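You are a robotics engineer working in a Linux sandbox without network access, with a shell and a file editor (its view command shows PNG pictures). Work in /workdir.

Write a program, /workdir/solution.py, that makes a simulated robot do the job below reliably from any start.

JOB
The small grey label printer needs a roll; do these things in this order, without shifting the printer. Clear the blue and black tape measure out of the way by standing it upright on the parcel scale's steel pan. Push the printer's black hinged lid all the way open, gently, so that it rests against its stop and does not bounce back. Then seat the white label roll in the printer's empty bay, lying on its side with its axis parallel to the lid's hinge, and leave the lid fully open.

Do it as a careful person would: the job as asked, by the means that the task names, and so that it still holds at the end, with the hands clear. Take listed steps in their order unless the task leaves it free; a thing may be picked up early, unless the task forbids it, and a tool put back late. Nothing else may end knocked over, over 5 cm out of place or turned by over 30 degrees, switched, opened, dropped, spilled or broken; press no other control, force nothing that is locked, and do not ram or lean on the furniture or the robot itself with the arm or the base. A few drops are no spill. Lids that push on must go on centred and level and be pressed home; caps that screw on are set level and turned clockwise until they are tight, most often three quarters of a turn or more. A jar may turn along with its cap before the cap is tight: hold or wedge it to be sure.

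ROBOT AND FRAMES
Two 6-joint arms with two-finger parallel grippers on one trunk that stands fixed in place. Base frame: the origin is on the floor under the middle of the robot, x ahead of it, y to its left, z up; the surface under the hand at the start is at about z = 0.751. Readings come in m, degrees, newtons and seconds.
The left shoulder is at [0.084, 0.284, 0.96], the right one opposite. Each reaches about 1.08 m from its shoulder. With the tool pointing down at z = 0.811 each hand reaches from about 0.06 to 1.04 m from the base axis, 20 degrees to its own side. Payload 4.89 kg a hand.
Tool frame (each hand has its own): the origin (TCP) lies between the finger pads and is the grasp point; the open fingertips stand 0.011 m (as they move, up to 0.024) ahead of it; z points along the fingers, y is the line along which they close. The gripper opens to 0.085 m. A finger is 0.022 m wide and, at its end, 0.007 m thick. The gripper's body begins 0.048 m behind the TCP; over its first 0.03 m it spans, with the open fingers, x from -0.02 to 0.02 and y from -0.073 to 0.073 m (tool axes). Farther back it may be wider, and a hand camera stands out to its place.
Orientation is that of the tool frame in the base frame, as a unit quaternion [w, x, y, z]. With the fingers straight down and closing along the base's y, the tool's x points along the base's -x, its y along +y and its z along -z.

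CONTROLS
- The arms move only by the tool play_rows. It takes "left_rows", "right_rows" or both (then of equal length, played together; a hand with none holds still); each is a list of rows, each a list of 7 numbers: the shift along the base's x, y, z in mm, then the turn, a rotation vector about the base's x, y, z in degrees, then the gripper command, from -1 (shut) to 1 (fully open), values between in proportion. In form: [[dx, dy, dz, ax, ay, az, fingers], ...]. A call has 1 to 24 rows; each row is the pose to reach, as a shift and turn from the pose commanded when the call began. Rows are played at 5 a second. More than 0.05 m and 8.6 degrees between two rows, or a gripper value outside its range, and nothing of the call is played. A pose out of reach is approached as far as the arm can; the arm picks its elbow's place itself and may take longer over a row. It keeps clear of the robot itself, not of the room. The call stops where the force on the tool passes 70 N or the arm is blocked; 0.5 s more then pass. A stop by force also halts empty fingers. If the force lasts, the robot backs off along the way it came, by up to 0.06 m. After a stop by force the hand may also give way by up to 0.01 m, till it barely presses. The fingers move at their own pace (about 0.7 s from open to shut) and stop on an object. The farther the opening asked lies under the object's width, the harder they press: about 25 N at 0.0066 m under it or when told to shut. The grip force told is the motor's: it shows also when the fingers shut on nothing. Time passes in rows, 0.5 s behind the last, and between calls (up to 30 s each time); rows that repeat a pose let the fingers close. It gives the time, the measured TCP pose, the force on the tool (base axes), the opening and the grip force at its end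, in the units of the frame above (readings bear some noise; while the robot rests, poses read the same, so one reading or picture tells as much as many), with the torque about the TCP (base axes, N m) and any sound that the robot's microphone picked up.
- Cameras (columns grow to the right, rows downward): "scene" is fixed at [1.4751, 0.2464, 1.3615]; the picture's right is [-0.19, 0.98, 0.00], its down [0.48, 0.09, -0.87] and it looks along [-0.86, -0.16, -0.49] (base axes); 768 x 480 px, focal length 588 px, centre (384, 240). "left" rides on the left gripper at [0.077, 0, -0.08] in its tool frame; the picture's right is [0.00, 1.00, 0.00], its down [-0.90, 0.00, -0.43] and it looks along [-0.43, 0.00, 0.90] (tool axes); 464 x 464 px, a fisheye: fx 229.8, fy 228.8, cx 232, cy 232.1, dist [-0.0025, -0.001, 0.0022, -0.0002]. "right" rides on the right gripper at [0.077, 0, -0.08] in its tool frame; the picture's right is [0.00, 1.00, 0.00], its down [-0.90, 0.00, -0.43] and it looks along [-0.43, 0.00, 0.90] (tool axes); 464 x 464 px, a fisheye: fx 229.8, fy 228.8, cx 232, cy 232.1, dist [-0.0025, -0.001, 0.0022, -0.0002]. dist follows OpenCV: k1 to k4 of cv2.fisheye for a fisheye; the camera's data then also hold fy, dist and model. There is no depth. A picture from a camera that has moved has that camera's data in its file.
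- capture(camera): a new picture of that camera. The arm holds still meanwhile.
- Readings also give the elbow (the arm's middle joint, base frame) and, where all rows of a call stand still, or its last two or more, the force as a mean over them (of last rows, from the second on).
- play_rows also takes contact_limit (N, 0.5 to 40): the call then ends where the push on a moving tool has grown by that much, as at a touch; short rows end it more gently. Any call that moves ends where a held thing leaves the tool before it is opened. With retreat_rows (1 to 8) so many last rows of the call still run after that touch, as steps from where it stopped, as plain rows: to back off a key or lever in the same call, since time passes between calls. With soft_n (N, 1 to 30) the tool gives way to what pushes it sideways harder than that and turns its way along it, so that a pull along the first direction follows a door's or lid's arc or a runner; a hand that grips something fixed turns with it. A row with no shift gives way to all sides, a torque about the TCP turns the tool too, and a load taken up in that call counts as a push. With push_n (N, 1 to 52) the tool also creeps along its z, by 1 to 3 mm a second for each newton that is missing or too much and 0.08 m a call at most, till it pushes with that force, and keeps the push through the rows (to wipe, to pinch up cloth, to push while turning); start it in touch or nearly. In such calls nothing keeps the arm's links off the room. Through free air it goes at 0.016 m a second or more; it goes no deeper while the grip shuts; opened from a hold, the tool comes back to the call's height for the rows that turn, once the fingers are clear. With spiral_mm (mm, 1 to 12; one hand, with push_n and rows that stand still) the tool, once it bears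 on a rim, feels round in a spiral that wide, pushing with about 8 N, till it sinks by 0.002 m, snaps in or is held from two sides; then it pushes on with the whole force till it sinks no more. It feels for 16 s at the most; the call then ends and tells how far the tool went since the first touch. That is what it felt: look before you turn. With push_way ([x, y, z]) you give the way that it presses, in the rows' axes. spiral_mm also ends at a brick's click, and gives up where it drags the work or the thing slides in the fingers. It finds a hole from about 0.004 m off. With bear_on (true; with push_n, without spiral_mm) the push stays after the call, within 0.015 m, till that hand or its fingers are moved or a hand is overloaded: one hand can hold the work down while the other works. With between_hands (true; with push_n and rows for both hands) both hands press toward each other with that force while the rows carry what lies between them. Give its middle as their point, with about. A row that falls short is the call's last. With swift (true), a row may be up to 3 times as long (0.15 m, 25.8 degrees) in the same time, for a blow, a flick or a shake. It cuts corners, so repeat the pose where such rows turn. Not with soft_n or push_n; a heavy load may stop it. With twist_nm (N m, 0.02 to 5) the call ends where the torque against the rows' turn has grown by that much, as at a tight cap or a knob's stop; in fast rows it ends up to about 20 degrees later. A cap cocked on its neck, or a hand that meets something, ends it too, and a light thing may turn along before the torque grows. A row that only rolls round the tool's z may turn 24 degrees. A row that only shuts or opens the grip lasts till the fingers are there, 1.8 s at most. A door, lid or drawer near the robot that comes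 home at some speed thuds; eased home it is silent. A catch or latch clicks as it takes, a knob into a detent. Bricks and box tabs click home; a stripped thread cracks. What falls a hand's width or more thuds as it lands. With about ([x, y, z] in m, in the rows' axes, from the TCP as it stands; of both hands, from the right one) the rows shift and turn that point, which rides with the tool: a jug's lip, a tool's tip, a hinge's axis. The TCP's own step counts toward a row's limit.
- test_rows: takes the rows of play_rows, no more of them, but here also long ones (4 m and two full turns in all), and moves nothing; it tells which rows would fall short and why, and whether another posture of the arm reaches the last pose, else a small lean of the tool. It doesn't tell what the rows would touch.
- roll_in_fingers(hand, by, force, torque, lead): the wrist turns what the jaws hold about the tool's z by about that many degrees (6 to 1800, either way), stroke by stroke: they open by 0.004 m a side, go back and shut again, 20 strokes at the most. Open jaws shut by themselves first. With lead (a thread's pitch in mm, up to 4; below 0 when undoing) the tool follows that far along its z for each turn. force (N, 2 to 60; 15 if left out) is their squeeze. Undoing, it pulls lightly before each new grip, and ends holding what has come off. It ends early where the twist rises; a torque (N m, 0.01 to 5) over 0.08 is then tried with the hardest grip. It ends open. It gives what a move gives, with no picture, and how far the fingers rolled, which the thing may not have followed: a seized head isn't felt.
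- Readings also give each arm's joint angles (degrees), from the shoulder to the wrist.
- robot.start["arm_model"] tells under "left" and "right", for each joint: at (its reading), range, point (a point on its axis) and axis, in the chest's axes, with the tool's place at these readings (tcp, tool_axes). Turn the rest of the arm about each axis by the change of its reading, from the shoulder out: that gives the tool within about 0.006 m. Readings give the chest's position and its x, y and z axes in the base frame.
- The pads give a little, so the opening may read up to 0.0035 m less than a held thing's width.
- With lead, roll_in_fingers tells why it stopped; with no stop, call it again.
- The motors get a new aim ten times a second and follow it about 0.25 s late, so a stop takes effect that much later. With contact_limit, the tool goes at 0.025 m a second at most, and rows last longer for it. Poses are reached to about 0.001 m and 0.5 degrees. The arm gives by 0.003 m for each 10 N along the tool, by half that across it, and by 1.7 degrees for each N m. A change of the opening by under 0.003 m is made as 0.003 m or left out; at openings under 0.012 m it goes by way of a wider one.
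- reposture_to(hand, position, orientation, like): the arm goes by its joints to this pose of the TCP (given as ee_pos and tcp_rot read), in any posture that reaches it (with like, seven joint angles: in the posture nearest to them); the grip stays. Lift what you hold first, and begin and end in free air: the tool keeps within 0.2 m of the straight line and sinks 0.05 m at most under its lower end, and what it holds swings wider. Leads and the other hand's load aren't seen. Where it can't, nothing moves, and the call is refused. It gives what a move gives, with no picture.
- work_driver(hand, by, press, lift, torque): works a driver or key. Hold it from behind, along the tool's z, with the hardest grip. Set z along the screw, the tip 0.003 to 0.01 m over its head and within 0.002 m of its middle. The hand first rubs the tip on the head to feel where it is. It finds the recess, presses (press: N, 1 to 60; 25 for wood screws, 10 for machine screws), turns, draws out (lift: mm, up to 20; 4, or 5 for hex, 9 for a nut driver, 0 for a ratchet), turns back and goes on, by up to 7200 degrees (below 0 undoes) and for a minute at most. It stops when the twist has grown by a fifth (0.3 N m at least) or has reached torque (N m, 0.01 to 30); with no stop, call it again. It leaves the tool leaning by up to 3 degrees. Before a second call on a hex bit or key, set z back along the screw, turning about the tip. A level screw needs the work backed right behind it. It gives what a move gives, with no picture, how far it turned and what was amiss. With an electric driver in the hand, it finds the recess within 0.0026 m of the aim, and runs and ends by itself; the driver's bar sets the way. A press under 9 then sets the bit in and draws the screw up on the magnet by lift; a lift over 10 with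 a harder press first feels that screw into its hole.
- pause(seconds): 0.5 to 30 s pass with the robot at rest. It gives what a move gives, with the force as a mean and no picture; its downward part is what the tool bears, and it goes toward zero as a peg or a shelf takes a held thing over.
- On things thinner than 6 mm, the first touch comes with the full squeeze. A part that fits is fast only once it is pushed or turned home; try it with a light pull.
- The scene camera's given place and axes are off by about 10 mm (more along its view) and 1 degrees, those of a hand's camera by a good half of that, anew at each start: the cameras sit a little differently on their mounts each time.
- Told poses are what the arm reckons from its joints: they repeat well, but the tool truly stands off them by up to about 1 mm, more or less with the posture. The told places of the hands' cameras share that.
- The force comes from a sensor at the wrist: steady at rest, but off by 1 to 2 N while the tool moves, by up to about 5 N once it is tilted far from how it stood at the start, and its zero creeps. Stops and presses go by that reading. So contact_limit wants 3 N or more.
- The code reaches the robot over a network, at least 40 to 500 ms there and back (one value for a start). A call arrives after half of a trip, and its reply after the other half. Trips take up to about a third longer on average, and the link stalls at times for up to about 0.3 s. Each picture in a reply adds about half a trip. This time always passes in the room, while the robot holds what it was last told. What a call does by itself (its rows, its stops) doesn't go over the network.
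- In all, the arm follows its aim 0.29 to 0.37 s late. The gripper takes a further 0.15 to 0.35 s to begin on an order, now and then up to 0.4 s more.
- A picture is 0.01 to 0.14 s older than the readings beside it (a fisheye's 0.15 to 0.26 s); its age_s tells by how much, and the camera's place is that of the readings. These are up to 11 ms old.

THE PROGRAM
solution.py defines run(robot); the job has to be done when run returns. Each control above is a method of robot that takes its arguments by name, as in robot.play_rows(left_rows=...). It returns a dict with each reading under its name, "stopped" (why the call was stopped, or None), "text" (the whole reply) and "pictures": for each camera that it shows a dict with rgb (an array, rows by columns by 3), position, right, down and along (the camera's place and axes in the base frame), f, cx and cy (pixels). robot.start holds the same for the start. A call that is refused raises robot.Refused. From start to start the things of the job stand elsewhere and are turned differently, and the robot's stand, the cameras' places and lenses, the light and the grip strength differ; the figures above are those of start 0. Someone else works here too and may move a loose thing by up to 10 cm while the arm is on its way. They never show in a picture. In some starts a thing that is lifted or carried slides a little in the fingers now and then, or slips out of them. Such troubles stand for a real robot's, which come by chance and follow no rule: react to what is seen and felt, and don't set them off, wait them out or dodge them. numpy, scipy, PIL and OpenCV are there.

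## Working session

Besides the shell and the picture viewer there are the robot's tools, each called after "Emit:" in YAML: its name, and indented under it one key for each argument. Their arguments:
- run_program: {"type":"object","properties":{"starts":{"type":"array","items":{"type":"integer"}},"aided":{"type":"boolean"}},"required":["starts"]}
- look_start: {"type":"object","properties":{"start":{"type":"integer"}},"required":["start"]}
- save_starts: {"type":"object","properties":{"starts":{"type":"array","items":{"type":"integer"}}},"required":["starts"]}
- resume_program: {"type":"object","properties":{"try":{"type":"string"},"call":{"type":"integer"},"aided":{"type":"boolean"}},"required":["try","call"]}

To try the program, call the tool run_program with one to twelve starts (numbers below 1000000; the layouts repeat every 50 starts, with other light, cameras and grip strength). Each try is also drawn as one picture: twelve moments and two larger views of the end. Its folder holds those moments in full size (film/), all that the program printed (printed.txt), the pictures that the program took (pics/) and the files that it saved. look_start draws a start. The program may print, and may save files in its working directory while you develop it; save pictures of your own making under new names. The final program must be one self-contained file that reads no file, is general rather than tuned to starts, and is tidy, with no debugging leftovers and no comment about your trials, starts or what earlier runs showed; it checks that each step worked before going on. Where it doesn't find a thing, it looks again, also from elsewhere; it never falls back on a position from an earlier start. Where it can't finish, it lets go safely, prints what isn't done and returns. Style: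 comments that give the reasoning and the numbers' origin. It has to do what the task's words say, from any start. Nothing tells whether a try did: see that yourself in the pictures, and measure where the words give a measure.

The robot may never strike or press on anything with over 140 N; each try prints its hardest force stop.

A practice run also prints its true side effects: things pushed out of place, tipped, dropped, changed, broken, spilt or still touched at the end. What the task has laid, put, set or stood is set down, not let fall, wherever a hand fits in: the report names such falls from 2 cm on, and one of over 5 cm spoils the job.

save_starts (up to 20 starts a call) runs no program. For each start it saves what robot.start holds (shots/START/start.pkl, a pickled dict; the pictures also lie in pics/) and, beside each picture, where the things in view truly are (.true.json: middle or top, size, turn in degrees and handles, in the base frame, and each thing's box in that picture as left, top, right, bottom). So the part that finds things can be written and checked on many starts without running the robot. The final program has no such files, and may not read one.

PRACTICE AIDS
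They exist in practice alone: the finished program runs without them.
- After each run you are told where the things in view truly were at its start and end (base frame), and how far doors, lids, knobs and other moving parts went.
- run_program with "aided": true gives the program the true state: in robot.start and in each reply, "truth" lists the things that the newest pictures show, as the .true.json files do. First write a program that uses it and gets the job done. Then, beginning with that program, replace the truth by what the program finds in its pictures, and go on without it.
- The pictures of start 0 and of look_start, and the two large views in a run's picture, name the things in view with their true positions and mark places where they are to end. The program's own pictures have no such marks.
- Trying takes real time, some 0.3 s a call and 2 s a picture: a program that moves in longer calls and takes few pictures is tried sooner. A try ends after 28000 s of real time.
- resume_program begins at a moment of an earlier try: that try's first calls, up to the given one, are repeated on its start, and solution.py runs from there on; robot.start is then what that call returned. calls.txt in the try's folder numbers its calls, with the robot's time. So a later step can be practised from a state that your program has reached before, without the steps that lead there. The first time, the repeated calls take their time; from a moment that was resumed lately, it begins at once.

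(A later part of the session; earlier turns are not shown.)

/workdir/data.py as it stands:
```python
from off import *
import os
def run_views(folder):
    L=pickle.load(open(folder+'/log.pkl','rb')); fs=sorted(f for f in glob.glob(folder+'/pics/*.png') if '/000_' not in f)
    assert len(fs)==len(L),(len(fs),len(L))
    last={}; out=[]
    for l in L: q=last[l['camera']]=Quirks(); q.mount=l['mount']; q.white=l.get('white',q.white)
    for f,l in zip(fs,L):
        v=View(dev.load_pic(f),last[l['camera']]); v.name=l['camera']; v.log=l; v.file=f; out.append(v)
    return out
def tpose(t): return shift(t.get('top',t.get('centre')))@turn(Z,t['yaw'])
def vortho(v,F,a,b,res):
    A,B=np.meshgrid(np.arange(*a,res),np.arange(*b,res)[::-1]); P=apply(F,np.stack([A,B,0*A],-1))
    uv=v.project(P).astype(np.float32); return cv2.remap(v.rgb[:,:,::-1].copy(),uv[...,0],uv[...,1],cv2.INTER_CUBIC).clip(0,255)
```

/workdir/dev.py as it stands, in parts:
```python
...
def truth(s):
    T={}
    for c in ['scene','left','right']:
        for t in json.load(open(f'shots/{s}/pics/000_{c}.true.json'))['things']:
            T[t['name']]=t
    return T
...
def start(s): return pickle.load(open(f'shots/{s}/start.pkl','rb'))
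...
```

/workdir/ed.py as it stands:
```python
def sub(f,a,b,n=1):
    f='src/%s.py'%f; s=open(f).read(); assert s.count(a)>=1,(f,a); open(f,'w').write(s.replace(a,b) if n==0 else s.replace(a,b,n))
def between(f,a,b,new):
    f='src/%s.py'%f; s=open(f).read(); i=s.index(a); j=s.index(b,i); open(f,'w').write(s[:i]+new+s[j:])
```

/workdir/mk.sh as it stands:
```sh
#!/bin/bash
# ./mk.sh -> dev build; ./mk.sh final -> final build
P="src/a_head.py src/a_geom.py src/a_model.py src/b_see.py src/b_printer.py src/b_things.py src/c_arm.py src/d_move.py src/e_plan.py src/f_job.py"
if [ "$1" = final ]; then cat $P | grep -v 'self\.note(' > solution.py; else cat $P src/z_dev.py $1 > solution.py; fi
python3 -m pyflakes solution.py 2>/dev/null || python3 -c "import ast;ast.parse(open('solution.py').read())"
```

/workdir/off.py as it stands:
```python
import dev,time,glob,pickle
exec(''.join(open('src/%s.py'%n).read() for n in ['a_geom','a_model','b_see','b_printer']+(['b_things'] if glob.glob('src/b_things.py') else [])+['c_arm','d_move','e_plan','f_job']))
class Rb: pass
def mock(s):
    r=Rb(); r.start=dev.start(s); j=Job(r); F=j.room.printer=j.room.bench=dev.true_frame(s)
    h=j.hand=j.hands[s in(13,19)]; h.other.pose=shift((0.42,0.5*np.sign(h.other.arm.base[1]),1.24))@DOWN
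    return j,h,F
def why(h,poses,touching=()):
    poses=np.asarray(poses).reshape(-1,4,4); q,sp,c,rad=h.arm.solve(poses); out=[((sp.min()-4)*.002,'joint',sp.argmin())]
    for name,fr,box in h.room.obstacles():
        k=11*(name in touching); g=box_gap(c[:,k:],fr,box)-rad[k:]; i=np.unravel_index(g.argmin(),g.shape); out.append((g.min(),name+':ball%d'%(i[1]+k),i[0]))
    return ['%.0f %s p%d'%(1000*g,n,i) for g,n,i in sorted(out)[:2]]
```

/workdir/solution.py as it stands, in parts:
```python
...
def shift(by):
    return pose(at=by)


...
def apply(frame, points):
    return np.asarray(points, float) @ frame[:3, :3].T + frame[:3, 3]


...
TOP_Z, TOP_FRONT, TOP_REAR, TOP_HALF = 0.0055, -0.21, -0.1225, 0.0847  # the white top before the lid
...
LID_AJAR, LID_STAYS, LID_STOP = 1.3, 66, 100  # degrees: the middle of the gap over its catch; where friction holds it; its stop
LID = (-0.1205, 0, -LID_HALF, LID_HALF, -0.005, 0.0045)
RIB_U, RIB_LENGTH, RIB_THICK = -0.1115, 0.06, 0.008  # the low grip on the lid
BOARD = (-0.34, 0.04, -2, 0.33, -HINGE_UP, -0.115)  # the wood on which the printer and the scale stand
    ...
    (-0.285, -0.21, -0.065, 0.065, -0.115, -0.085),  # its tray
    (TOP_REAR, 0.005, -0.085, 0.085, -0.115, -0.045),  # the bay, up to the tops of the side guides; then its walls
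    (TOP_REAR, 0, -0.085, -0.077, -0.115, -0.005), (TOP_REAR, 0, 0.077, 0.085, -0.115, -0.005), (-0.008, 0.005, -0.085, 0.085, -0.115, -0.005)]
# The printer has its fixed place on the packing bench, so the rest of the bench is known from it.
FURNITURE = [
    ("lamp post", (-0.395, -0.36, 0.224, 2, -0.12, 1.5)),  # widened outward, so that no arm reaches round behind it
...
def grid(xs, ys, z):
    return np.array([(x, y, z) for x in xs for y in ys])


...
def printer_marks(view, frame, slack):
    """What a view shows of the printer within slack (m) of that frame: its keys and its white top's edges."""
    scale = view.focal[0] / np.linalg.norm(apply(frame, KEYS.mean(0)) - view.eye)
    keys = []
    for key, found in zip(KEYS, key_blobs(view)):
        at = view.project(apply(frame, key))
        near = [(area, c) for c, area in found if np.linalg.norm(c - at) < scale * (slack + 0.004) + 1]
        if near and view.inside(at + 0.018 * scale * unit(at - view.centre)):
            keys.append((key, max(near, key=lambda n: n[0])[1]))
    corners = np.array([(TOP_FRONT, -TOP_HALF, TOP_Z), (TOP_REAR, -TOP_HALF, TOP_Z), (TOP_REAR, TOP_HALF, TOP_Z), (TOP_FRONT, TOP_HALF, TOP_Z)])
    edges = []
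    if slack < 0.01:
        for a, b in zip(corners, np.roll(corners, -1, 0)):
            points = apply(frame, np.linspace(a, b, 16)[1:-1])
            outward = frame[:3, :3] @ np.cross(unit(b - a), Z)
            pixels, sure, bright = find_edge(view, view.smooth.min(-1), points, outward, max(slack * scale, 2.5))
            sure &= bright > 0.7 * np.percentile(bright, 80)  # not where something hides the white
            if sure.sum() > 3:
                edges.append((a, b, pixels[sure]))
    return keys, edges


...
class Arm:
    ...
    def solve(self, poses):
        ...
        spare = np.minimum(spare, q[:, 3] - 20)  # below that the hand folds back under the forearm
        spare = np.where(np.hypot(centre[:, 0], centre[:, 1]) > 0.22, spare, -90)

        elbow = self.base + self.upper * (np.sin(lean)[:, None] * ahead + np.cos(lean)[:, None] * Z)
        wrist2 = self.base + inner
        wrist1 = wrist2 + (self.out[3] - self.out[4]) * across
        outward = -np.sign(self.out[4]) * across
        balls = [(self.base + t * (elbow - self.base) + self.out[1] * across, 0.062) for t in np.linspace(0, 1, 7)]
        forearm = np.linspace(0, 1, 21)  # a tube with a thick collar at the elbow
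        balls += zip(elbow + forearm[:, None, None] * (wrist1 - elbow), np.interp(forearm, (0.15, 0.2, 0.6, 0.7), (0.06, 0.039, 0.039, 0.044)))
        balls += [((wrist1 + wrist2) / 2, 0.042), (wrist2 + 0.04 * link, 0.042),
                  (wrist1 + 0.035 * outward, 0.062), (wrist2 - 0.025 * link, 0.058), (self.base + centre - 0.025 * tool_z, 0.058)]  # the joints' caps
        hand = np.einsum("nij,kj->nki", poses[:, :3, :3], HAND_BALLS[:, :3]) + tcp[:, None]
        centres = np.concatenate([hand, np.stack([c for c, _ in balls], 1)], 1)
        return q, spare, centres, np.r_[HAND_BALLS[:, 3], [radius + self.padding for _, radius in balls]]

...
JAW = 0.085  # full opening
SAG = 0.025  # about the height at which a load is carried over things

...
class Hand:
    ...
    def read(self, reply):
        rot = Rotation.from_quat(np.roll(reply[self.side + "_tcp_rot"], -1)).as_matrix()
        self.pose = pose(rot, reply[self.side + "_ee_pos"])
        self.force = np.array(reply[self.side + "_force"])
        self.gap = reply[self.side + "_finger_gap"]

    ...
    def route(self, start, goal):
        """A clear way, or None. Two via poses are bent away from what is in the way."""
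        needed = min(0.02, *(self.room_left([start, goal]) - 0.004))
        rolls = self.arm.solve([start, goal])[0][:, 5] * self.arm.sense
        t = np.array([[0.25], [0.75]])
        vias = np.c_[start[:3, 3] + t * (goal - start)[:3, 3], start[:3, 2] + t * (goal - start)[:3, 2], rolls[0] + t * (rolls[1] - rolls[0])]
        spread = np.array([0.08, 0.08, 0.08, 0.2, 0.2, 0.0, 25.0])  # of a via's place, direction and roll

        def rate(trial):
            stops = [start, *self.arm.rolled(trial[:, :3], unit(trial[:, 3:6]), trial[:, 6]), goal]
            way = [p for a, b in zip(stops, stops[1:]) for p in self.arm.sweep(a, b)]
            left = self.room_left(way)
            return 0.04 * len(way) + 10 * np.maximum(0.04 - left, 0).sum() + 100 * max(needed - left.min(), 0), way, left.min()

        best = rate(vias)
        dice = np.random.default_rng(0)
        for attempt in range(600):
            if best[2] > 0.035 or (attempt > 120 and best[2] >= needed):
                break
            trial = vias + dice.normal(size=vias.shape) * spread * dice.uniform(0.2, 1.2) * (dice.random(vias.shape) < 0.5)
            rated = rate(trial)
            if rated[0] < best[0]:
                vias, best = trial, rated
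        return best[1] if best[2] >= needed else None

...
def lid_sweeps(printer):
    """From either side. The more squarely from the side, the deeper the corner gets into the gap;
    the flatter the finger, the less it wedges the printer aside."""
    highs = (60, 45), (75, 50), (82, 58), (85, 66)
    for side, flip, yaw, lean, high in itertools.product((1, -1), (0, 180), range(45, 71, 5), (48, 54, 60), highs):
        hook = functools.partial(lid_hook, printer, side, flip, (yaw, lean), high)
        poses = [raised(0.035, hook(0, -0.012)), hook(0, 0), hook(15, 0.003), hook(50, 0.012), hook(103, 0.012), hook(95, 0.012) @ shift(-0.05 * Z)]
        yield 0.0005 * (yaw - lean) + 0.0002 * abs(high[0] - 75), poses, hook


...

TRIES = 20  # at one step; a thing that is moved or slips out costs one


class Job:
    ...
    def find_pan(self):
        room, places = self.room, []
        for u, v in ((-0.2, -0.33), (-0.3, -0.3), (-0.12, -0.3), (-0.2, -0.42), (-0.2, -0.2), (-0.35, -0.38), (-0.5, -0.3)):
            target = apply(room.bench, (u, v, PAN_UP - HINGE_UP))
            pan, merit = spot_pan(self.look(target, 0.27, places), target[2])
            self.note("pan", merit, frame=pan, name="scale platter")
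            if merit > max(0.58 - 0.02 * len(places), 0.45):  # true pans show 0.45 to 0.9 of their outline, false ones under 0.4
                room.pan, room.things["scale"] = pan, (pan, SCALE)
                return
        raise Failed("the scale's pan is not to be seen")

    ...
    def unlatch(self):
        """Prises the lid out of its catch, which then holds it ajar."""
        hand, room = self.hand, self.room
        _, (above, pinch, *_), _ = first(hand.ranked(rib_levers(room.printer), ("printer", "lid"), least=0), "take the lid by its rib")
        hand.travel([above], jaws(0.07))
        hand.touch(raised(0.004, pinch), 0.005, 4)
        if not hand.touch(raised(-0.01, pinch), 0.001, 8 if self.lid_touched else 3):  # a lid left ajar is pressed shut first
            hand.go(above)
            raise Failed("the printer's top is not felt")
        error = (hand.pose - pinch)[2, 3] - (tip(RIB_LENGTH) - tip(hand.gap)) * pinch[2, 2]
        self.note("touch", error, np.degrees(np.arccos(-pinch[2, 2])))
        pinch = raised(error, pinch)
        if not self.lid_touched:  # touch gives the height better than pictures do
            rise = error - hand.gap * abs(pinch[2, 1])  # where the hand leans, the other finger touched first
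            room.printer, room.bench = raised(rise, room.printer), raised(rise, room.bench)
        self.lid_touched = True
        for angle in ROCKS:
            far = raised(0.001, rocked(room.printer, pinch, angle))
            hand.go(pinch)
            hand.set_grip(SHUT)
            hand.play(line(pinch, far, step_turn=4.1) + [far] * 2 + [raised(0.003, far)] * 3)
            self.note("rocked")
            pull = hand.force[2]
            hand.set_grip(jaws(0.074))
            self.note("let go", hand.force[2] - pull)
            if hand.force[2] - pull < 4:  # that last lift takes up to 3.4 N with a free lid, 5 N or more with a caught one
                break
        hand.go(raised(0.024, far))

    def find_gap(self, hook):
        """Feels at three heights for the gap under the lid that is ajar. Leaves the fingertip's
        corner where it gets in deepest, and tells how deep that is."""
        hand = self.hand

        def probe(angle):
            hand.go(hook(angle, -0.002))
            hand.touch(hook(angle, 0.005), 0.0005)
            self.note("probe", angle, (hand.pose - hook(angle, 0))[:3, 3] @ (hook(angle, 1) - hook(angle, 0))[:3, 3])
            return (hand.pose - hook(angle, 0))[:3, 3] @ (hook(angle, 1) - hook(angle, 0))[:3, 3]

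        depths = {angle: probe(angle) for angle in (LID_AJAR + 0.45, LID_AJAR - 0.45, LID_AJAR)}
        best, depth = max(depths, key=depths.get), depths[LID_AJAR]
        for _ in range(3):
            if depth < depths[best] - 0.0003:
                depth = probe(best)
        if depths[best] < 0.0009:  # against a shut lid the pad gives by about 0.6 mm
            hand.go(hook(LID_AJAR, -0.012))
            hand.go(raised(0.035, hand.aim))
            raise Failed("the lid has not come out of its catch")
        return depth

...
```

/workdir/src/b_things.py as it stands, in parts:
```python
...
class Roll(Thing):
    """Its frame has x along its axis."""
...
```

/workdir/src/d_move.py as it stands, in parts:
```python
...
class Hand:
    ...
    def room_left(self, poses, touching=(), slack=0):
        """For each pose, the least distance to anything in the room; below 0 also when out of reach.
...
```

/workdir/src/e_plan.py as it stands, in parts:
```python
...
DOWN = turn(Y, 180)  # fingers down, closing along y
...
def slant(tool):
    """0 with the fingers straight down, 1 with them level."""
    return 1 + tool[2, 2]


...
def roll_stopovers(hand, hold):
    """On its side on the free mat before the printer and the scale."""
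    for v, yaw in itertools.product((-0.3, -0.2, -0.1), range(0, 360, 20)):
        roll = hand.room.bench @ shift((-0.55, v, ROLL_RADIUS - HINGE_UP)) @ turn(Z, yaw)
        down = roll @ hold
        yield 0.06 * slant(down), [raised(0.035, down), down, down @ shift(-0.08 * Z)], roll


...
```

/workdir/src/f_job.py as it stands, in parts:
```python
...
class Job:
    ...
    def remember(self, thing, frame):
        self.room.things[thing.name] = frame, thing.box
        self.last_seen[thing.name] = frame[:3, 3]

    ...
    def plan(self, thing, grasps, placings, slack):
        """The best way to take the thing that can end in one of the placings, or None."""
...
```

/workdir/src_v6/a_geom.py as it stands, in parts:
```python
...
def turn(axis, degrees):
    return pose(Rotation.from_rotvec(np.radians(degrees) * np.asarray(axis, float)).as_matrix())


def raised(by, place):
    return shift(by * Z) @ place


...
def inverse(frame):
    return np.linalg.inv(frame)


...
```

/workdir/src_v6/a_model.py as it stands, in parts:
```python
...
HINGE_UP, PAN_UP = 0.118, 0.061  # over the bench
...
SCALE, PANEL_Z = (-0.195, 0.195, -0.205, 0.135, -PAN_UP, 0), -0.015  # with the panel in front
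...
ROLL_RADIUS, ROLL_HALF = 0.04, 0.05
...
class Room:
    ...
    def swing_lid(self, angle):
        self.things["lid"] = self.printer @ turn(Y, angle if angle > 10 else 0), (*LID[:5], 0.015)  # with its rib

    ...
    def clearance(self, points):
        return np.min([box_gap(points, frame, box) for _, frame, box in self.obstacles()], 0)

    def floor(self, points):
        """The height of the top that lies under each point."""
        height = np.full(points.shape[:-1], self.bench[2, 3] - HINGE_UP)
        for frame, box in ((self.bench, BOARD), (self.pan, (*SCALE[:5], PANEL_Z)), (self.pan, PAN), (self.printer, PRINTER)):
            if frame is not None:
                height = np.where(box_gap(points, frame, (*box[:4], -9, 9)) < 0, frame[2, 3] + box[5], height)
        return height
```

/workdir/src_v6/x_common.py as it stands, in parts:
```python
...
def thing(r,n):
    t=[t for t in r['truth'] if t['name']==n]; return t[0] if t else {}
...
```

```bash
cd /workdir && grep -v "glimpse\|found\|near\|pan\|survey" runs/041_start104/notes.txt | cut -c1-170 | head -44; grep -A14 "check" runs/041_start135/notes.txt | cut -c1-150 | head -24; sed -n '/#95/,$p' runs/041_start133/notes.txt | cut -c1-150 | head -14
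```

```text
#0 0s first err at rib [ 7.8 -6.6 -7. ] 0.51 lid -0.0
#29 89s grip lid -0.0 [0. 0. 0.] [0. 0. 0.] F [0.3 0.9 2.5] gap 0.0319 28.9046
#33 113s down lid -0.0 [0. 0. 0.] [0. 0. 0.] F [ 0.4  0.2 -1.5] gap 0.0319 0.0164
#46 0s check err at rib [ 0.9  2.  -0.8] 0.44 lid -0.0 55 0.5
#50 165s touch lid -0.0 [0. 0. 0.] [0. 0. 0.] F [0.7 0.2 1.4] gap 0.0699 0.0025 27.2579
#53 170s rocked lid 3.0 [-1. -1.  0.] [0. 1. 0.] F [ 5.  -3.9 -1.3] gap 0.06
#54 172s let go lid 2.6 [-1. -1.  0.] [0. 0. 0.] F [1.3 0.4 0.1] gap 0.0745 1.4
#61 188s probe lid 3.0 [-1. -1.  0.] [0. 0. 0.] F [ 1.1 -0.7  0.4] gap 0.0851 1.75 0.0003
#64 193s probe lid 2.6 [-1. -1.  0.] [0. 0. 0.] F [0.6 0.2 0.7] gap 0.0851 0.85 0.0006
#67 198s probe lid 2.6 [-1. -1.  0.] [0. 0. 0.] F [-0.1  0.3  0.4] gap 0.0851 1.3 0.0007
#69 200s TROUBLE the lid has not come out of its catch lid 2.6 [-1. -1.  0.] [0. 0. 0.] F [1.2 0.7 0.3] gap 0.0851
#71 0s check err at rib [1.1 1.3 0.5] 0.54 lid 2.6 54 0.5
#75 218s touch lid -0.0 [-1. -1.  0.] [0. 0. 0.] F [-0.2 -2.4  4.9] gap 0.065 0.0006 27.2579
#78 224s rocked lid 0.3 [-1.  0.  1.] [-1.  2.  1.] F [ 1.3 -2.9 -3.8] gap 0.06
#79 226s let go lid -0.0 [-1. -1.  0.] [-1.  0.  0.] F [1.2 0.2 0.6] gap 0.0745 4.4
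#82 232s rocked lid 1.0 [-1.  0.  1.] [-1.  2.  1.] F [ 3.6 -2.5 -3.8] gap 0.06
#83 234s let go lid -0.0 [-1. -2.  0.] [-1.  0.  0.] F [1.4 0.3 1.1] gap 0.0745 4.9
#90 250s probe lid -0.0 [-1. -2.  0.] [-1.  0.  0.] F [ 0.7 -0.4  0.6] gap 0.0851 1.75 0.0003
#93 255s probe lid -0.0 [-1. -2.  0.] [-1.  0.  0.] F [ 1.3 -0.3  0.6] gap 0.0851 0.85 0.0003
#96 260s probe lid -0.0 [-1. -2.  0.] [-1.  0.  0.] F [ 1.3 -0.6  0.3] gap 0.0851 1.3 0.0001
#98 262s TROUBLE the lid has not come out of its catch lid -0.0 [-1. -2.  0.] [-1.  0.  0.] F [ 0.7  0.8 -0.1] gap 0.0851
#100 0s check err at rib [1.4 1.6 0.5] 0.72 lid -0.0 54 0.0
#104 279s touch lid -0.0 [-1. -2.  0.] [-1.  0.  0.] F [-2.4  0.2  6.1] gap 0.0631 0.0008 27.2579
   #105 ['stopped in row 1 (left hand): the held thing left the tool']
#107 284s rocked lid 3.2 [-1. -3.  0.] [-1.  0.  0.] F [ 4.6 -2.5 -2.1] gap 0.06
#108 286s let go lid 2.6 [-1. -3.  0.] [-1.  0.  0.] F [1.  0.4 0.6] gap 0.0745 2.7
#115 302s probe lid 2.7 [-1. -3.  0.] [-1.  0.  0.] F [0.7 0.3 0.1] gap 0.0851 1.75 0.0007
#118 308s probe lid 2.7 [-1. -3.  0.] [-1.  0.  0.] F [0.2 0.3 0.9] gap 0.0851 0.85 0.0013
#121 313s probe lid 2.6 [-1. -3.  0.] [-1.  0.  0.] F [ 0.5 -0.4  0.4] gap 0.0851 1.3 0.0011
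#121 313s entry lid 2.6 [-1. -3.  0.] [-1.  0.  0.] F [ 0.5 -0.4  0.4] gap 0.0851 0.0011 [1 0] [45 54 85 66]
#124 327s arc None lid 96.3 [-1. -3.  0.] [-1.  0.  0.] F [ 1.8 -0.5  1.3] gap 0.0851
#133 339s stop lid 100.0 [-1. -3.  0.] [-1.  0.  0.] F [-2.   1.9  1.3] gap 0.0851 99.0
#137 0s check err at rib [1.2 1.5 0.5] 0.44 lid 100.0 59 100.5
#149 376s grip lid 100.0 [-1. -3.  0.] [-1.  0.  0.] F [0.5 1.  3.2] gap 0.0794 18.0
#153 390s TROUBLE the load has slipped out of the fingers lid 100.0 [-1. -3.  0.] [-1.  0.  0.] F [ 0.6 -0.1  0.1] gap 0.0851
#156 0s check err at rib [1.2 1.5 0.5] 0.44 lid 100.0 52 100.5
#168 426s grip lid 100.0 [-1. -3.  0.] [-1.  0.  0.] F [-0.2  0.2  0.2] gap 0.079 18.0
#173 454s seat lid 100.0 [-1. -3.  0.] [-1.  0.  0.] F [ 0.1  0.4 -1.7] gap 0.079 0.0008
#179 0s check err at rib [1.2 1.5 0.5] 0.44 lid 100.0 52 101.0
#182 0s check err at rib [1.2 1.5 0.5] 0.44 lid 100.0 59 99.0
#184 0s check err at rib [1.2 1.5 0.5] 0.44 lid 100.0 58 101.0
#184 0s bay roll at [-0.066 -0.    -0.059] up [0. 0. 1.] merit [-0.01  0.69  0.3 ] err [4.6 1.7 0.5] 0.2 tilt 38 1
#187 0s check err at rib [1.2 1.5 0.5] 0.44 lid 100.0 54 101.0
#198 533s end lid 100.0 [-1. -3.  0.] [-1.  0.  0.] F [ 0.2 -0.2 -0.2] gap 0.0836
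#45 0s check err at rib [ 0.7  1.1 -2.1] 0.6 lid -0.0 59 3.0
#50 155s touch lid -0.0 [0. 0. 0.] [0. 0. 0.] F [ 0.2 -0.4  0.5] gap 0.0705 0.0017 12.0
#53 161s rocked lid 0.1 [1. 1. 1.] [0. 2. 0.] F [-2.4 -1.8 -6. ] gap 0.0603
#54 164s let go lid -0.0 [0. 0. 0.] [0. 0. 0.] F [-0.1 -0.5  0.6] gap 0.0739 6.6
#57 170s rocked lid 0.9 [1. 1. 1.] [0. 2. 0.] F [-2.3 -1.7 -6.1] gap 0.0603
#58 172s let go lid -0.0 [1. 0. 0.] [0. 0. 0.] F [-0.3 -0.   0. ] gap 0.0739 6.1
#64 183s probe lid -0.0 [1. 0. 0.] [0. 0. 0.] F [-1.  -4.   0.3] gap 0.0853 1.75 -0.0006
#67 188s probe lid -0.0 [1. 0. 0.] [0. 0. 0.] F [-2.2 -3.6  0.4] gap 0.0853 0.85 -0.0009
#70 192s probe lid -0.0 [1. 0. 0.] [0. 0. 0.] F [-1.  -2.9  0.1] gap 0.0853 1.3 -0.0008
#72 194s TROUBLE the lid has not come out of its catch lid -0.0 [1. 0. 0.] [0. 0. 0.] F [-1.6 -2.2  1. ] gap 0.0853
#74 0s check err at rib [ 0.3 -0.5 -0.4] 0.77 lid -0.0 46 1.5
#78 207s touch lid -0.0 [1. 0. 0.] [0. 0. 0.] F [-0.9  0.7  1.3] gap 0.0699 -0.0003 12.0
#81 212s rocked lid 0.5 [1. 0. 0.] [0. 0. 0.] F [-2.1  2.7 -5. ] gap 0.0603
#82 215s let go lid -0.0 [1. 0. 0.] [0. 0. 0.] F [-0.3  0.4 -0.5] gap 0.0739 4.5
#85 221s rocked lid 3.0 [ 0. -2.  0.] [0. 0. 0.] F [-2.2 -1.4 -0.1] gap 0.0609
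#86 223s let go lid 2.6 [ 0. -2.  0.] [0. 0. 0.] F [-0.4  0.8  0.1] gap 0.0739 0.2
#92 234s probe lid 2.6 [ 0. -2.  0.] [0. 0. 0.] F [-1.  -3.7  0.5] gap 0.0853 1.75 0.0009
#95 240s probe lid 2.6 [ 0. -2.  0.] [0. 0. 0.] F [-0.1 -3.6 -0.5] gap 0.0853 0.85 0.0019
#98 246s probe lid 2.8 [ 0. -2.  0.] [0. 0. 0.] F [-1.  -3.1  0.5] gap 0.0853 1.3 0.0014
#101 251s probe lid 2.7 [ 0. -2.  0.] [0. 0. 0.] F [-0.8 -3.3  0.1] gap 0.0853 0.85 0.0014
#104 256s probe lid 2.6 [ 0. -2.  0.] [0. 0. 0.] F [-0.8 -3.   0.1] gap 0.0853 0.85 0.0016
#107 262s probe lid 2.7 [ 0. -2.  0.] [0. 0. 0.] F [-1.6 -2.8 -0.2] gap 0.0853 0.85 0.0016
#107 262s entry lid 2.7 [ 0. -2.  0.] [0. 0. 0.] F [-1.6 -2.8 -0.2] gap 0.0853 0.0016 [1 0] [45 60 85 66]
#110 275s arc None lid 96.5 [ 0. -2.  0.] [0. 0. 0.] F [-1.7  0.4 -0.8] gap 0.0853
#95 0s near roll at [-0.432 -0.326 -0.078] up [0. 0. 1.] merit [0.05] err [102.6   6.3  -0.9] 10.2 tilt 101
#95 0s TROUBLE the roll has moved lid 100.0 [ 1. -1.  0.] [0. 0. 0.] F [-0.1  0.1 -1.1] gap 0.085
#97 0s check err at rib [ 0.6 -0.2 -0.9] 0.13 lid 100.0 59 100.5
#99 0s glimpse roll at [-0.444 -0.427 -0.078] up [0. 0. 1.] merit [1.46] err [ 1.2  0.7 -0.9] -0.9 tilt 101
#104 0s found roll at [-0.444 -0.427 -0.078] up [0. 0. 1.] merit [1.45 1.51 1.77] err [ 0.7  0.9 -0.9] -0.8 tilt 101
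#106 0s near roll at [-0.444 -0.427 -0.078] up [0. 0. 1.] merit [1.72] err [ 0.8  0.6 -0.9] -1.1 tilt 101
#109 296s grip lid 100.0 [ 1. -1.  0.] [0. 0. 0.] F [-0.1  1.4 -0.9] gap 0.0799 18.6594
   #111 ['stopped in row 1 (left hand): the held thing left the tool']
#113 306s TROUBLE the load has slipped out of the fingers lid 100.0 [ 1. -1.  0.] [0. 0. 0.] F [ 0.   0.5 -0.9] gap 0.0853
#115 0s check err at rib [ 0.6 -0.2 -0.9] 0.13 lid 100.0 60 101.0
#117 0s glimpse roll at [-0.441 -0.43  -0.078] up [0. 0. 1.] merit [1.51] err [-0.5 -0.3 -0.9] -2.5 tilt 127
#122 0s found roll at [-0.441 -0.429 -0.078] up [0. 0. 1.] merit [1.48 1.7  1.65] err [ 0.3 -0.1 -0.9] -0.4 tilt 127
#125 0s near roll at [-0.441 -0.429 -0.078] up [0. 0. 1.] merit [1.87] err [ 0.3  0.2 -0.9] -1.1 tilt 127
#128 350s grip lid 100.0 [ 1. -1.  0.] [0. 0. 0.] F [-1.1  2.6  2. ] gap 0.0796 18.6594
```

```bash
cd /workdir && cat > e_tmp.py <<'EOF'
from ed import *
sub('f_job','''        if depths[best] < 0.0009:  # against a shut lid the pad gives by about 0.6 mm
''','''        if depths[best] < 0:  # the gap takes about 2 mm of the corner; in doubt the lift is tried, which does no harm
''')
sub('f_job','''  # true pans show 0.45 to 0.9 of their outline, false ones under 0.4''','''  # the steel mirrors the room, which can blot out half its outline''')
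sub('f_job','''  # that last lift takes up to 3.4 N with a free lid, 5 N or more with a caught one''','''  # a free lid follows that last lift with about 2 N; a caught one loads it with the printer's front''')
sub('d_move','SAG = 0.025  # about the height at which a load is carried over things','SAG = 0.025  # a load that meets something has slid by about the height at which it was carried over it')
EOF
python3 e_tmp.py && ./mk.sh final && wc solution.py && awk 'length>140' solution.py | wc -l && grep -n "note\b" solution.py | head; python3 - <<'EOF'
import ast,re
s=open('/workdir/solution.py').read(); t=ast.parse(s)
names=set()
for n in ast.walk(t):
    if isinstance(n,(ast.FunctionDef,ast.ClassDef)): names.add(n.name)
    if isinstance(n,ast.Name) and isinstance(n.ctx,ast.Store): names.add(n.id)
    if isinstance(n,ast.Attribute) and isinstance(n.ctx,ast.Store): names.add(n.attr)
print([n for n in names if len(re.findall(r'\b%s\b'%n,s))<2])
EOF
awk 'length>140 {print FILENAME":"FNR": "length}' src/[a-f]_*.py
```

```text
 1428  9762 74702 solution.py
7
800:        """The options that leave that much room, the best first, each as its cost, poses and note."""
872:# Each generator yields (dislike, poses, note). The dislike is counted against the room, in metres,
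873:# that the poses leave round the arm; the note tells the caller what was chosen.
913:    line with the pads. The note is the hold: the tool's pose in its frame, and the width.
['RIB_THICK']
src/a_model.py:24: 143
src/b_printer.py:67: 144
src/c_arm.py:71: 143
src/c_arm.py:73: 150
src/d_move.py:129: 142
src/e_plan.py:164: 148
src/f_job.py:119: 144
```

```bash
cd /workdir && cat > e_tmp.py <<'EOF'
from ed import *
between('f_job','        if depths[best] < 0:','        return depth','')
sub('a_model','RIB_U, RIB_LENGTH, RIB_THICK = -0.1115, 0.06, 0.008','RIB_U, RIB_LENGTH = -0.1115, 0.06')
sub('a_model','''    (TOP_REAR, 0.005, -0.085, 0.085, -0.115, -0.045),  # the bay, up to the tops of the side guides; then its walls
    (TOP_REAR, 0, -0.085, -0.077, -0.115, -0.005), (TOP_REAR, 0, 0.077, 0.085, -0.115, -0.005), (-0.008, 0.005, -0.085, 0.085, -0.115, -0.005)]
''','''    (TOP_REAR, 0.005, -0.085, 0.085, -0.115, -0.045),  # the bay, up to the tops of the side guides
    (TOP_REAR, 0, -0.085, -0.077, -0.115, -0.005), (TOP_REAR, 0, 0.077, 0.085, -0.115, -0.005),  # its side walls
    (-0.008, 0.005, -0.085, 0.085, -0.115, -0.005)]  # its rear wall
''')
sub('b_printer','''    corners = np.array([(TOP_FRONT, -TOP_HALF, TOP_Z), (TOP_REAR, -TOP_HALF, TOP_Z), (TOP_REAR, TOP_HALF, TOP_Z), (TOP_FRONT, TOP_HALF, TOP_Z)])
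''','''    outline = grid((TOP_FRONT, TOP_REAR), (-TOP_HALF, TOP_HALF), TOP_Z)[[0, 2, 3, 1]]
''')
sub('b_printer','zip(corners, np.roll(corners, -1, 0))','zip(outline, np.roll(outline, -1, 0))')
between('c_arm','        forearm = np.linspace','        hand = np.einsum','''        forearm = np.linspace(0, 1, 21)
        girth = np.interp(forearm, (0.15, 0.2, 0.6, 0.7), (0.06, 0.039, 0.039, 0.044))  # a tube with a collar at each end
        balls += zip(elbow + forearm[:, None, None] * (wrist1 - elbow), girth)
        balls += [((wrist1 + wrist2) / 2, 0.042), (wrist2 + 0.04 * link, 0.042)]
        caps = wrist1 + 0.035 * outward, wrist2 - 0.025 * link, self.base + centre - 0.025 * tool_z  # of the wrist's joints
        balls += zip(caps, (0.062, 0.058, 0.058))
''')
sub('d_move','''        t = np.array([[0.25], [0.75]])
        vias = np.c_[start[:3, 3] + t * (goal - start)[:3, 3], start[:3, 2] + t * (goal - start)[:3, 2], rolls[0] + t * (rolls[1] - rolls[0])]
''','''        ends = [np.r_[place[:3, 3], place[:3, 2], roll] for place, roll in zip((start, goal), rolls)]
        vias = np.linspace(*ends, 5)[1::2]
''')
sub('e_plan','''hook(15, 0.003), hook(50, 0.012), hook(103, 0.012), hook(95, 0.012) @ shift(-0.05 * Z)]''','''hook(15, 0.003), hook(50, 0.012), hook(LID_STOP + 3, 0.012),
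                 hook(LID_STOP - 5, 0.012) @ shift(-0.05 * Z)]''')
sub('f_job','''            if merit > max(0.58 - 0.02 * len(places), 0.45):  # the steel mirrors the room, which can blot out half its outline''','''            if merit > max(0.58 - 0.02 * len(places), 0.45):  # the steel mirrors the room, which can blot out half its outline''')
EOF
python3 e_tmp.py && ./mk.sh final && awk 'length>140' solution.py; grep -n "self.note\|truth\|pickle\|open(" solution.py; cp solution.py final_v1.py; cp -r src src_v7
```

```text
        tour = apply(room.bench, [(u, v, -0.06) for u, v in ((-0.18, -0.33), (-0.5, -0.3), (-0.45, 0), (-0.15, 0.08), (0.1, 0), (-0.6, -0.55))])
```

```bash
cd /workdir && cat > e_tmp.py <<'EOF'
from ed import *
sub('f_job','''        tour = apply(room.bench, [(u, v, -0.06) for u, v in ((-0.18, -0.33), (-0.5, -0.3), (-0.45, 0), (-0.15, 0.08), (0.1, 0), (-0.6, -0.55))])
''','''        tour = apply(room.bench, [(u, v, -0.06) for u, v in TOUR])
''')
sub('f_job','''slips out costs one
''','''slips out costs one
TOUR = (-0.18, -0.33), (-0.5, -0.3), (-0.45, 0), (-0.15, 0.08), (0.1, 0), (-0.6, -0.55)  # looks (u, v) that cover the bench
''')
EOF
python3 e_tmp.py && ./mk.sh final && md5sum solution.py
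```

```text
42d483eac4d043fcbc8e54d60c6f9a54  solution.py
```

Emit:
run_program:
  starts: [154,169,177,160]

```text
start 154: the program ran to its end; ended at 355 s after 127 calls; force stops 0; side effects: none; picture: runs/042_start154/film.png
truly, at the start (base frame, m): tape measure middle [0.944, 0.177, 0.907], turned -85.0 degrees; scale platter top [0.877, -0.225, 0.811], turned 3.0 degrees; printer lid middle [0.942, 0.177, 0.868], turned to -0.0 degrees (shut 0.0, open 100.0); label roll middle [0.51, -0.106, 0.79], turned -164.0 degrees; bench lamp switch middle [0.551, 0.383, 1.143], turned to 8.0 degrees (shut -8.0, open 8.0); print button middle [0.826, 0.212, 0.877], slid to -0.0 (shut 0.0, open 0.003)
truly, at the end (base frame, m): tape measure middle [0.827, -0.182, 0.844], turned 164.0 degrees; scale platter top [0.877, -0.225, 0.811], turned 3.0 degrees; printer lid middle [1.015, 0.182, 0.928], turned to 100.0 degrees (shut 0.0, open 100.0); label roll middle [0.938, 0.179, 0.809], turned -86.0 degrees; daylight lamp box middle [0.653, -0.524, 0.863], turned -80.0 degrees; long carton flap middle [0.773, -0.7, 1.052], turned to 120.0 degrees (shut 0.0, open 120.0)
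truly, parts that move: printer lid turns from 0 (shut) to 100 (open) degrees: -0 at the start, -0 to 100 on the way, 100 at the end; bench lamp switch turns from -8 (shut) to 8 (open) degrees: 8 at the start, 8 to 8 on the way, 8 at the end; print button slides from 0 (shut) to 3 (open) mm: -0 at the start, -0 to -0 on the way, -0 at the end; long carton flap turns from 0 (shut) to 120 (open) degrees: 120 at the start, -0.2 to 120 on the way, 120 at the end; printer switch turns from -8 (shut) to 8 (open) degrees: -8 at the start, -8 to -8 on the way, -8 at the end; long carton flap turns from 0 (shut) to 120 (open) degrees: -0.2 at the start, -0.2 to -0.2 on the way, -0.2 at the end; long carton flap turns from 0 (shut) to 120 (open) degrees: 120 at the start, 120 to 120 on the way, 120 at the end; short carton flap turns from 0 (shut) to 120 (open) degrees: 120 at the start, 120 to 120 on the way, 120 at the end

start 169: the program ran to its end; ended at 753 s after 268 calls; force stops 0; side effects: none; picture: runs/042_start169/film.png
truly, at the start (base frame, m): tape measure middle [0.71, -0.037, 0.91], turned 51.0 degrees; scale platter top [0.961, 0.184, 0.813], turned 51.0 degrees; printer lid middle [0.712, -0.038, 0.871], turned to -0.0 degrees (shut 0.0, open 100.0); label roll middle [1.003, -0.182, 0.794], turned 175.0 degrees; long carton flap middle [0.73, 0.462, 1.0], turned to -0.2 degrees (shut 0.0, open 120.0); long carton flap middle [0.822, 0.387, 1.0], turned to -0.2 degrees (shut 0.0, open 120.0); label printer plug middle [0.607, -0.259, 0.825], turned 141.0 degrees; print button middle [0.771, -0.145, 0.879], slid to -0.0 (shut 0.0, open 0.003); packed carton middle [0.776, 0.425, 0.876], turned 51.0 degrees
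truly, at the end (base frame, m): tape measure middle [0.864, 0.149, 0.847], turned 30.0 degrees; scale platter top [0.961, 0.184, 0.813], turned 51.0 degrees; printer lid middle [0.654, 0.008, 0.931], turned to 100.0 degrees (shut 0.0, open 100.0); label roll middle [1.064, -0.206, 0.792], turned 173.0 degrees; long carton flap middle [0.73, 0.462, 1.0], turned to -0.2 degrees (shut 0.0, open 120.0)
truly, parts that move: printer lid turns from 0 (shut) to 100 (open) degrees: -0 at the start, -0 to 100 on the way, 100 at the end; long carton flap turns from 0 (shut) to 120 (open) degrees: -0.2 at the start, -0.2 to -0.2 on the way, -0.2 at the end; long carton flap turns from 0 (shut) to 120 (open) degrees: -0.2 at the start, -0.2 to -0.2 on the way, -0.2 at the end; print button slides from 0 (shut) to 3 (open) mm: -0 at the start, -0 to -0 on the way, -0 at the end; long carton flap turns from 0 (shut) to 120 (open) degrees: -0.2 at the start, -0.2 to -0.2 on the way, -0.2 at the end; printer switch turns from -8 (shut) to 8 (open) degrees: -8 at the start, -8 to -8 on the way, -8 at the end; tare button slides from 0 (shut) to 3 (open) mm: -0 at the start, -0 to -0 on the way, -0 at the end; scale switch turns from -8 (shut) to 8 (open) degrees: 8 at the start, 8 to 8 on the way, 8 at the end
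Giving up: the arm has no room or reach to take the roll. Not done: seat the roll.

start 177: the program ran to its end; ended at 340 s after 123 calls; force stops 0; side effects: none; picture: runs/042_start177/film.png
truly, at the start (base frame, m): tape measure middle [0.851, 0.139, 0.912], turned -91.0 degrees; scale platter top [0.702, -0.11, 0.815], turned 2.0 degrees; printer lid middle [0.849, 0.139, 0.873], turned to -0.0 degrees (shut 0.0, open 100.0); label roll middle [0.476, 0.118, 0.794], turned -127.0 degrees; bench lamp switch middle [0.482, 0.385, 1.148], turned to 8.0 degrees (shut -8.0, open 8.0); daylight lamp box middle [0.493, -0.393, 0.867], turned -91.0 degrees; short carton flap middle [0.743, -0.454, 1.052], turned to 120.0 degrees (shut 0.0, open 120.0); print button middle [0.737, 0.187, 0.882], slid to -0.0 (shut 0.0, open 0.003); printer switch middle [0.735, 0.097, 0.882], turned to -8.0 degrees (shut -8.0, open 8.0); parcel scale middle [0.703, -0.14, 0.786], turned 2.0 degrees; tare button middle [0.77, -0.272, 0.803], slid to -0.0 (shut 0.0, open 0.003); cleaning rag middle [0.354, 0.272, 0.756], its own corners [[0.216, 0.322, 0.755], [0.217, 0.318, 0.757], [0.475, 0.347, 0.757], [0.476, 0.349, 0.755]], 52% lying open; daylight lamp box middle [0.488, -0.528, 0.867], turned -86.0 degrees; label printer middle [0.767, 0.141, 0.818], turned -91.0 degrees; daylight lamp box middle [0.684, -0.526, 0.878], turned -1.0 degrees; label printer plug middle [0.797, 0.378, 0.827], turned -1.0 degrees
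truly, at the end (base frame, m): tape measure middle [0.696, -0.114, 0.849], turned -116.0 degrees; scale platter top [0.702, -0.11, 0.815], turned 2.0 degrees; printer lid middle [0.923, 0.137, 0.933], turned to 100.0 degrees (shut 0.0, open 100.0); label roll middle [0.845, 0.145, 0.813], turned -92.0 degrees; long carton flap middle [0.588, -0.715, 1.057], turned to 120.0 degrees (shut 0.0, open 120.0); short carton flap middle [0.743, -0.454, 1.052], turned to 120.0 degrees (shut 0.0, open 120.0); daylight lamp box middle [0.488, -0.528, 0.867], turned -86.0 degrees; daylight lamp box middle [0.493, -0.393, 0.867], turned -91.0 degrees; daylight lamp box middle [0.488, -0.663, 0.867], turned -95.0 degrees; daylight lamp box middle [0.684, -0.526, 0.878], turned -1.0 degrees
truly, parts that move: printer lid turns from 0 (shut) to 100 (open) degrees: -0 at the start, -0 to 100 on the way, 100 at the end; bench lamp switch turns from -8 (shut) to 8 (open) degrees: 8 at the start, 8 to 8 on the way, 8 at the end; short carton flap turns from 0 (shut) to 120 (open) degrees: 120 at the start, 120 to 120 on the way, 120 at the end; print button slides from 0 (shut) to 3 (open) mm: -0 at the start, -0 to -0 on the way, -0 at the end; printer switch turns from -8 (shut) to 8 (open) degrees: -8 at the start, -8 to -8 on the way, -8 at the end; tare button slides from 0 (shut) to 3 (open) mm: -0 at the start, -0 to -0 on the way, -0 at the end; long carton flap turns from 0 (shut) to 120 (open) degrees: 120 at the start, 120 to 120 on the way, 120 at the end; scale switch turns from -8 (shut) to 8 (open) degrees: 8 at the start, 8 to 8 on the way, 8 at the end

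start 160: the program ran to its end; ended at 420 s after 131 calls; force stops 0; side effects: none; picture: runs/042_start160/film.png
truly, at the start (base frame, m): tape measure middle [0.951, 0.273, 0.905], turned -83.0 degrees; scale platter top [0.92, -0.116, 0.809], turned -76.0 degrees; printer lid middle [0.949, 0.273, 0.866], turned to -0.0 degrees (shut 0.0, open 100.0); label roll middle [0.47, -0.049, 0.788], turned -145.0 degrees; cleaning rag middle [0.44, 0.336, 0.749], its own corners [[0.296, 0.367, 0.749], [0.298, 0.364, 0.75], [0.55, 0.428, 0.75], [0.55, 0.43, 0.749]], 52% lying open; daylight lamp box middle [0.669, -0.303, 0.861], turned -83.0 degrees
truly, at the end (base frame, m): tape measure middle [0.859, -0.083, 0.842], turned -176.0 degrees; scale platter top [0.92, -0.116, 0.809], turned -76.0 degrees; printer lid middle [1.022, 0.281, 0.927], turned to 100.0 degrees (shut 0.0, open 100.0); label roll middle [0.944, 0.276, 0.807], turned -84.0 degrees; long carton flap middle [0.808, -0.609, 1.05], turned to 120.0 degrees (shut 0.0, open 120.0)
truly, parts that move: printer lid turns from 0 (shut) to 100 (open) degrees: -0 at the start, -0 to 100 on the way, 100 at the end; long carton flap turns from 0 (shut) to 120 (open) degrees: 120 at the start, -0.2 to 120 on the way, 120 at the end; printer switch turns from -8 (shut) to 8 (open) degrees: -8 at the start, -8 to -8 on the way, -8 at the end; print button slides from 0 (shut) to 3 (open) mm: -0 at the start, -0 to -0 on the way, -0 at the end; tare button slides from 0 (shut) to 3 (open) mm: -0 at the start, -0 to -0 on the way, -0 at the end; long carton flap turns from 0 (shut) to 120 (open) degrees: -0.2 at the start, -0.2 to -0.2 on the way, -0.2 at the end; long carton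 flap turns from 0 (shut) to 120 (open) degrees: 120 at the start, 120 to 120 on the way, 120 at the end; short carton flap turns from 0 (shut) to 120 (open) degrees: 120 at the start, 120 to 120 on the way, 120 at the end
```

```bash
cd /workdir && ls runs/042_start154; cat runs/042*/printed.txt; sed -n '28,36p' runs/042_start154/calls.txt | cut -c1-250; grep -il "leant\|blocked" runs/04*/*.txt
```

```text
calls.txt
film
film.png
pics
printed.txt
solution.py
Giving up: the arm has no room or reach to take the roll. Not done: seat the roll.
28 79.9 s play_rows
29 82.8 s play_rows
30 85.1 s play_rows
31 86.3 s play_rows
32 104.7 s play_rows
33 108.7 s play_rows
34 109.9 s play_rows
35 112.2 s play_rows
36 113.7 s play_rows
runs/040_start104/notes.txt
```

View /workdir/runs/042_start169/film.png

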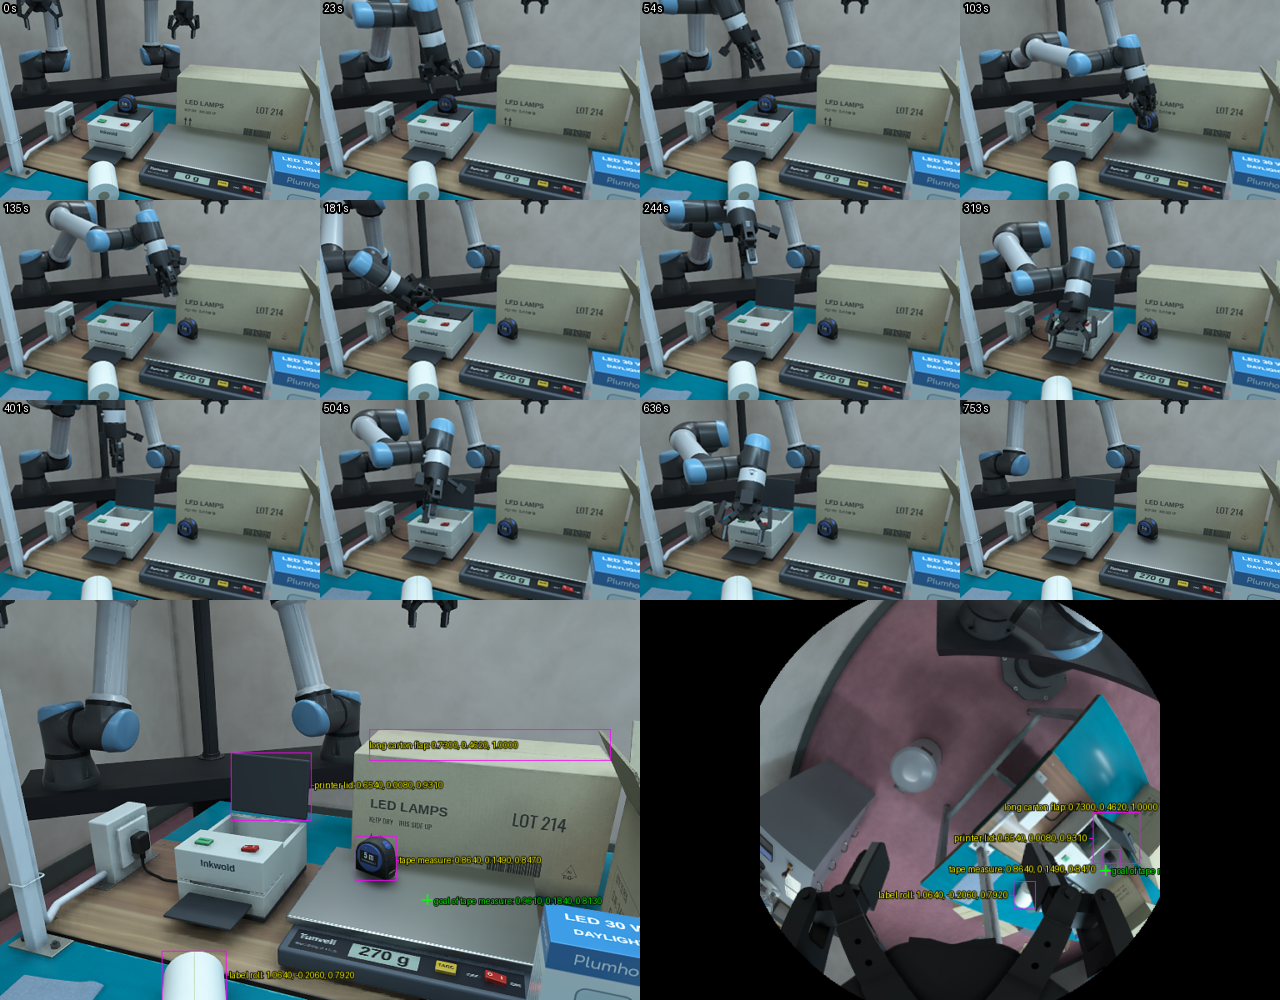

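```bash
cd /workdir && cat > e_tmp.py <<'EOF'
from ed import *
between('e_plan','def roll_stopovers','def rocked','''def roll_stopovers(hand, hold):
    """On its side on the free mat, before the printer and the scale or behind the printer, at an easy reach."""
    for (u, v), yaw in itertools.product(((-0.55, -0.3), (-0.55, -0.2), (-0.55, -0.1), (0.18, 0.03)), range(0, 360, 20)):
        roll = hand.room.bench @ shift((u, v, ROLL_RADIUS - HINGE_UP)) @ turn(Z, yaw)
        down = roll @ hold
        stretch = max(np.hypot(*(roll[:3, 3] - hand.arm.base)[:2]) - 0.75, 0)
        yield stretch + 0.06 * slant(down), [raised(0.035, down), down, down @ shift(-0.08 * Z)], roll


''')
EOF
python3 e_tmp.py; cat > t74.py <<'EOF'
from data import *
import sys
from multiprocessing import Pool
def chain(j,thing,frame,grasps,placings,stopovers):
    r=''
    for n in range(3):
        j.remember(thing,frame); G=list(grasps(frame))
        for slack,pl in itertools.product((0,0.007),(placings,stopovers)):
            p=j.plan(thing,G,pl,slack)
            if p: break
        if not p:
            R=j.hand.room_left(np.array([g[1] for g in G]),[thing.name]).reshape(-1,3).min(1); g=G[R.argmax()]
            return r+'-%s%s'%(why(j.hand,g[1],[thing.name])[0],(100*apply(inverse(j.room.bench),frame[:3,3])[:2]).round())
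        r+=('Uu' if pl is placings else 'Ss')[slack>0]
        if pl is placings: return r
        frame=p[3]
    return r+'-'
def one(s):
    j,h,F=mock(s); T=dev.truth(s); room=j.room; out=[s]; rng=np.random.default_rng(s)
    h.pose=h.aim=shift((0.5,0.2*np.sign(h.arm.base[1]),1.15))@DOWN
    room.pan=tpose(T['scale platter']); room.things['scale']=room.pan,SCALE; room.swing_lid(100)
    j.remember(j.tape,raised(0.0335,room.pan))
    t=T['label roll']; N=int(sys.argv[2]); a0=rng.uniform(0,360)
    for a in np.arange(N)*360/N+a0:
        room.things.pop('roll',None)
        for d in (0.1,0.08,0.06,0.04,0.02,0):
            roll=shift(np.array(t['centre'])+apply(turn(Z,a),d*X))@turn(Z,t['yaw']+rng.uniform(-25,25)); roll[2,3]=room.floor(roll[:3,3])+0.04
            if room.clearance(apply(roll,Roll.rims)+0.01*Z).min()>0.003: break
        out.append(chain(j,j.roll,roll,roll_grasps,roll_placings,roll_stopovers))
    return out
if __name__=='__main__':
  with Pool(2) as p:
    for l in p.imap(one,eval(sys.argv[1])): print(*l,end=' | ',flush=True)
EOF
time python3 t74.py "[13,19]" 12; time timeout 500 python3 t74.py "range(40)" 5
```

```text
13 U u U --10 scale:ball5 p1[-38. -15.] U U u u U U SU U | 19 U U U U U --2 lamp post:ball48 p0[-47.  -4.] --12 joint p0[-48.  -9.] --12 joint p0[-45. -14.] --12 joint p0[-41. -17.] --9 scale:ball7 p1[-37. -13.] --12 joint p0[-34. -12.] u | 0 U U U U U | 1 U U u U U | 2 U U U U U | 3 U U U U U | 4 U U U U U | 5 U U U U U | 6 U U U U U | 7 U U U U U | 8 U U U U U | 9 --14 lamp boxes:ball1 p1[-44. -46.] U U U U | 10 U U U U U | 11 U U U U u | 12 U U U U U | 13 U U U u U | 14 U U U U U | 15 U U U U U | 16 U U U U U | 17 U U U U U | 18 U U U U U | 19 U U -1 lamp post:ball48 p0[-47.  -3.] --12 joint p0[-45. -15.] --12 joint p0[-34. -14.] | 20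 U U U U U | 21 U U U U U | 22 U U U U U | 23 u U u U U | 24 U U U U U | 25 U U U U U | 26 U U U U U | 27 U U U U U | 28 U U U U U | 29 U U U U SU | 30 U U U U U | 31 U U U U U | 32 U U U U U | 33 U U u U U | 34 U U U U U | 35 U U U U U | 36 U U U U U | 37 U U U U U | 38 U U U U U | 39 U U U U U | 
real	0m10.255s
user	0m15.883s
sys	0m0.972s

real	0m33.775s
user	1m2.104s
sys	0m3.275s
```

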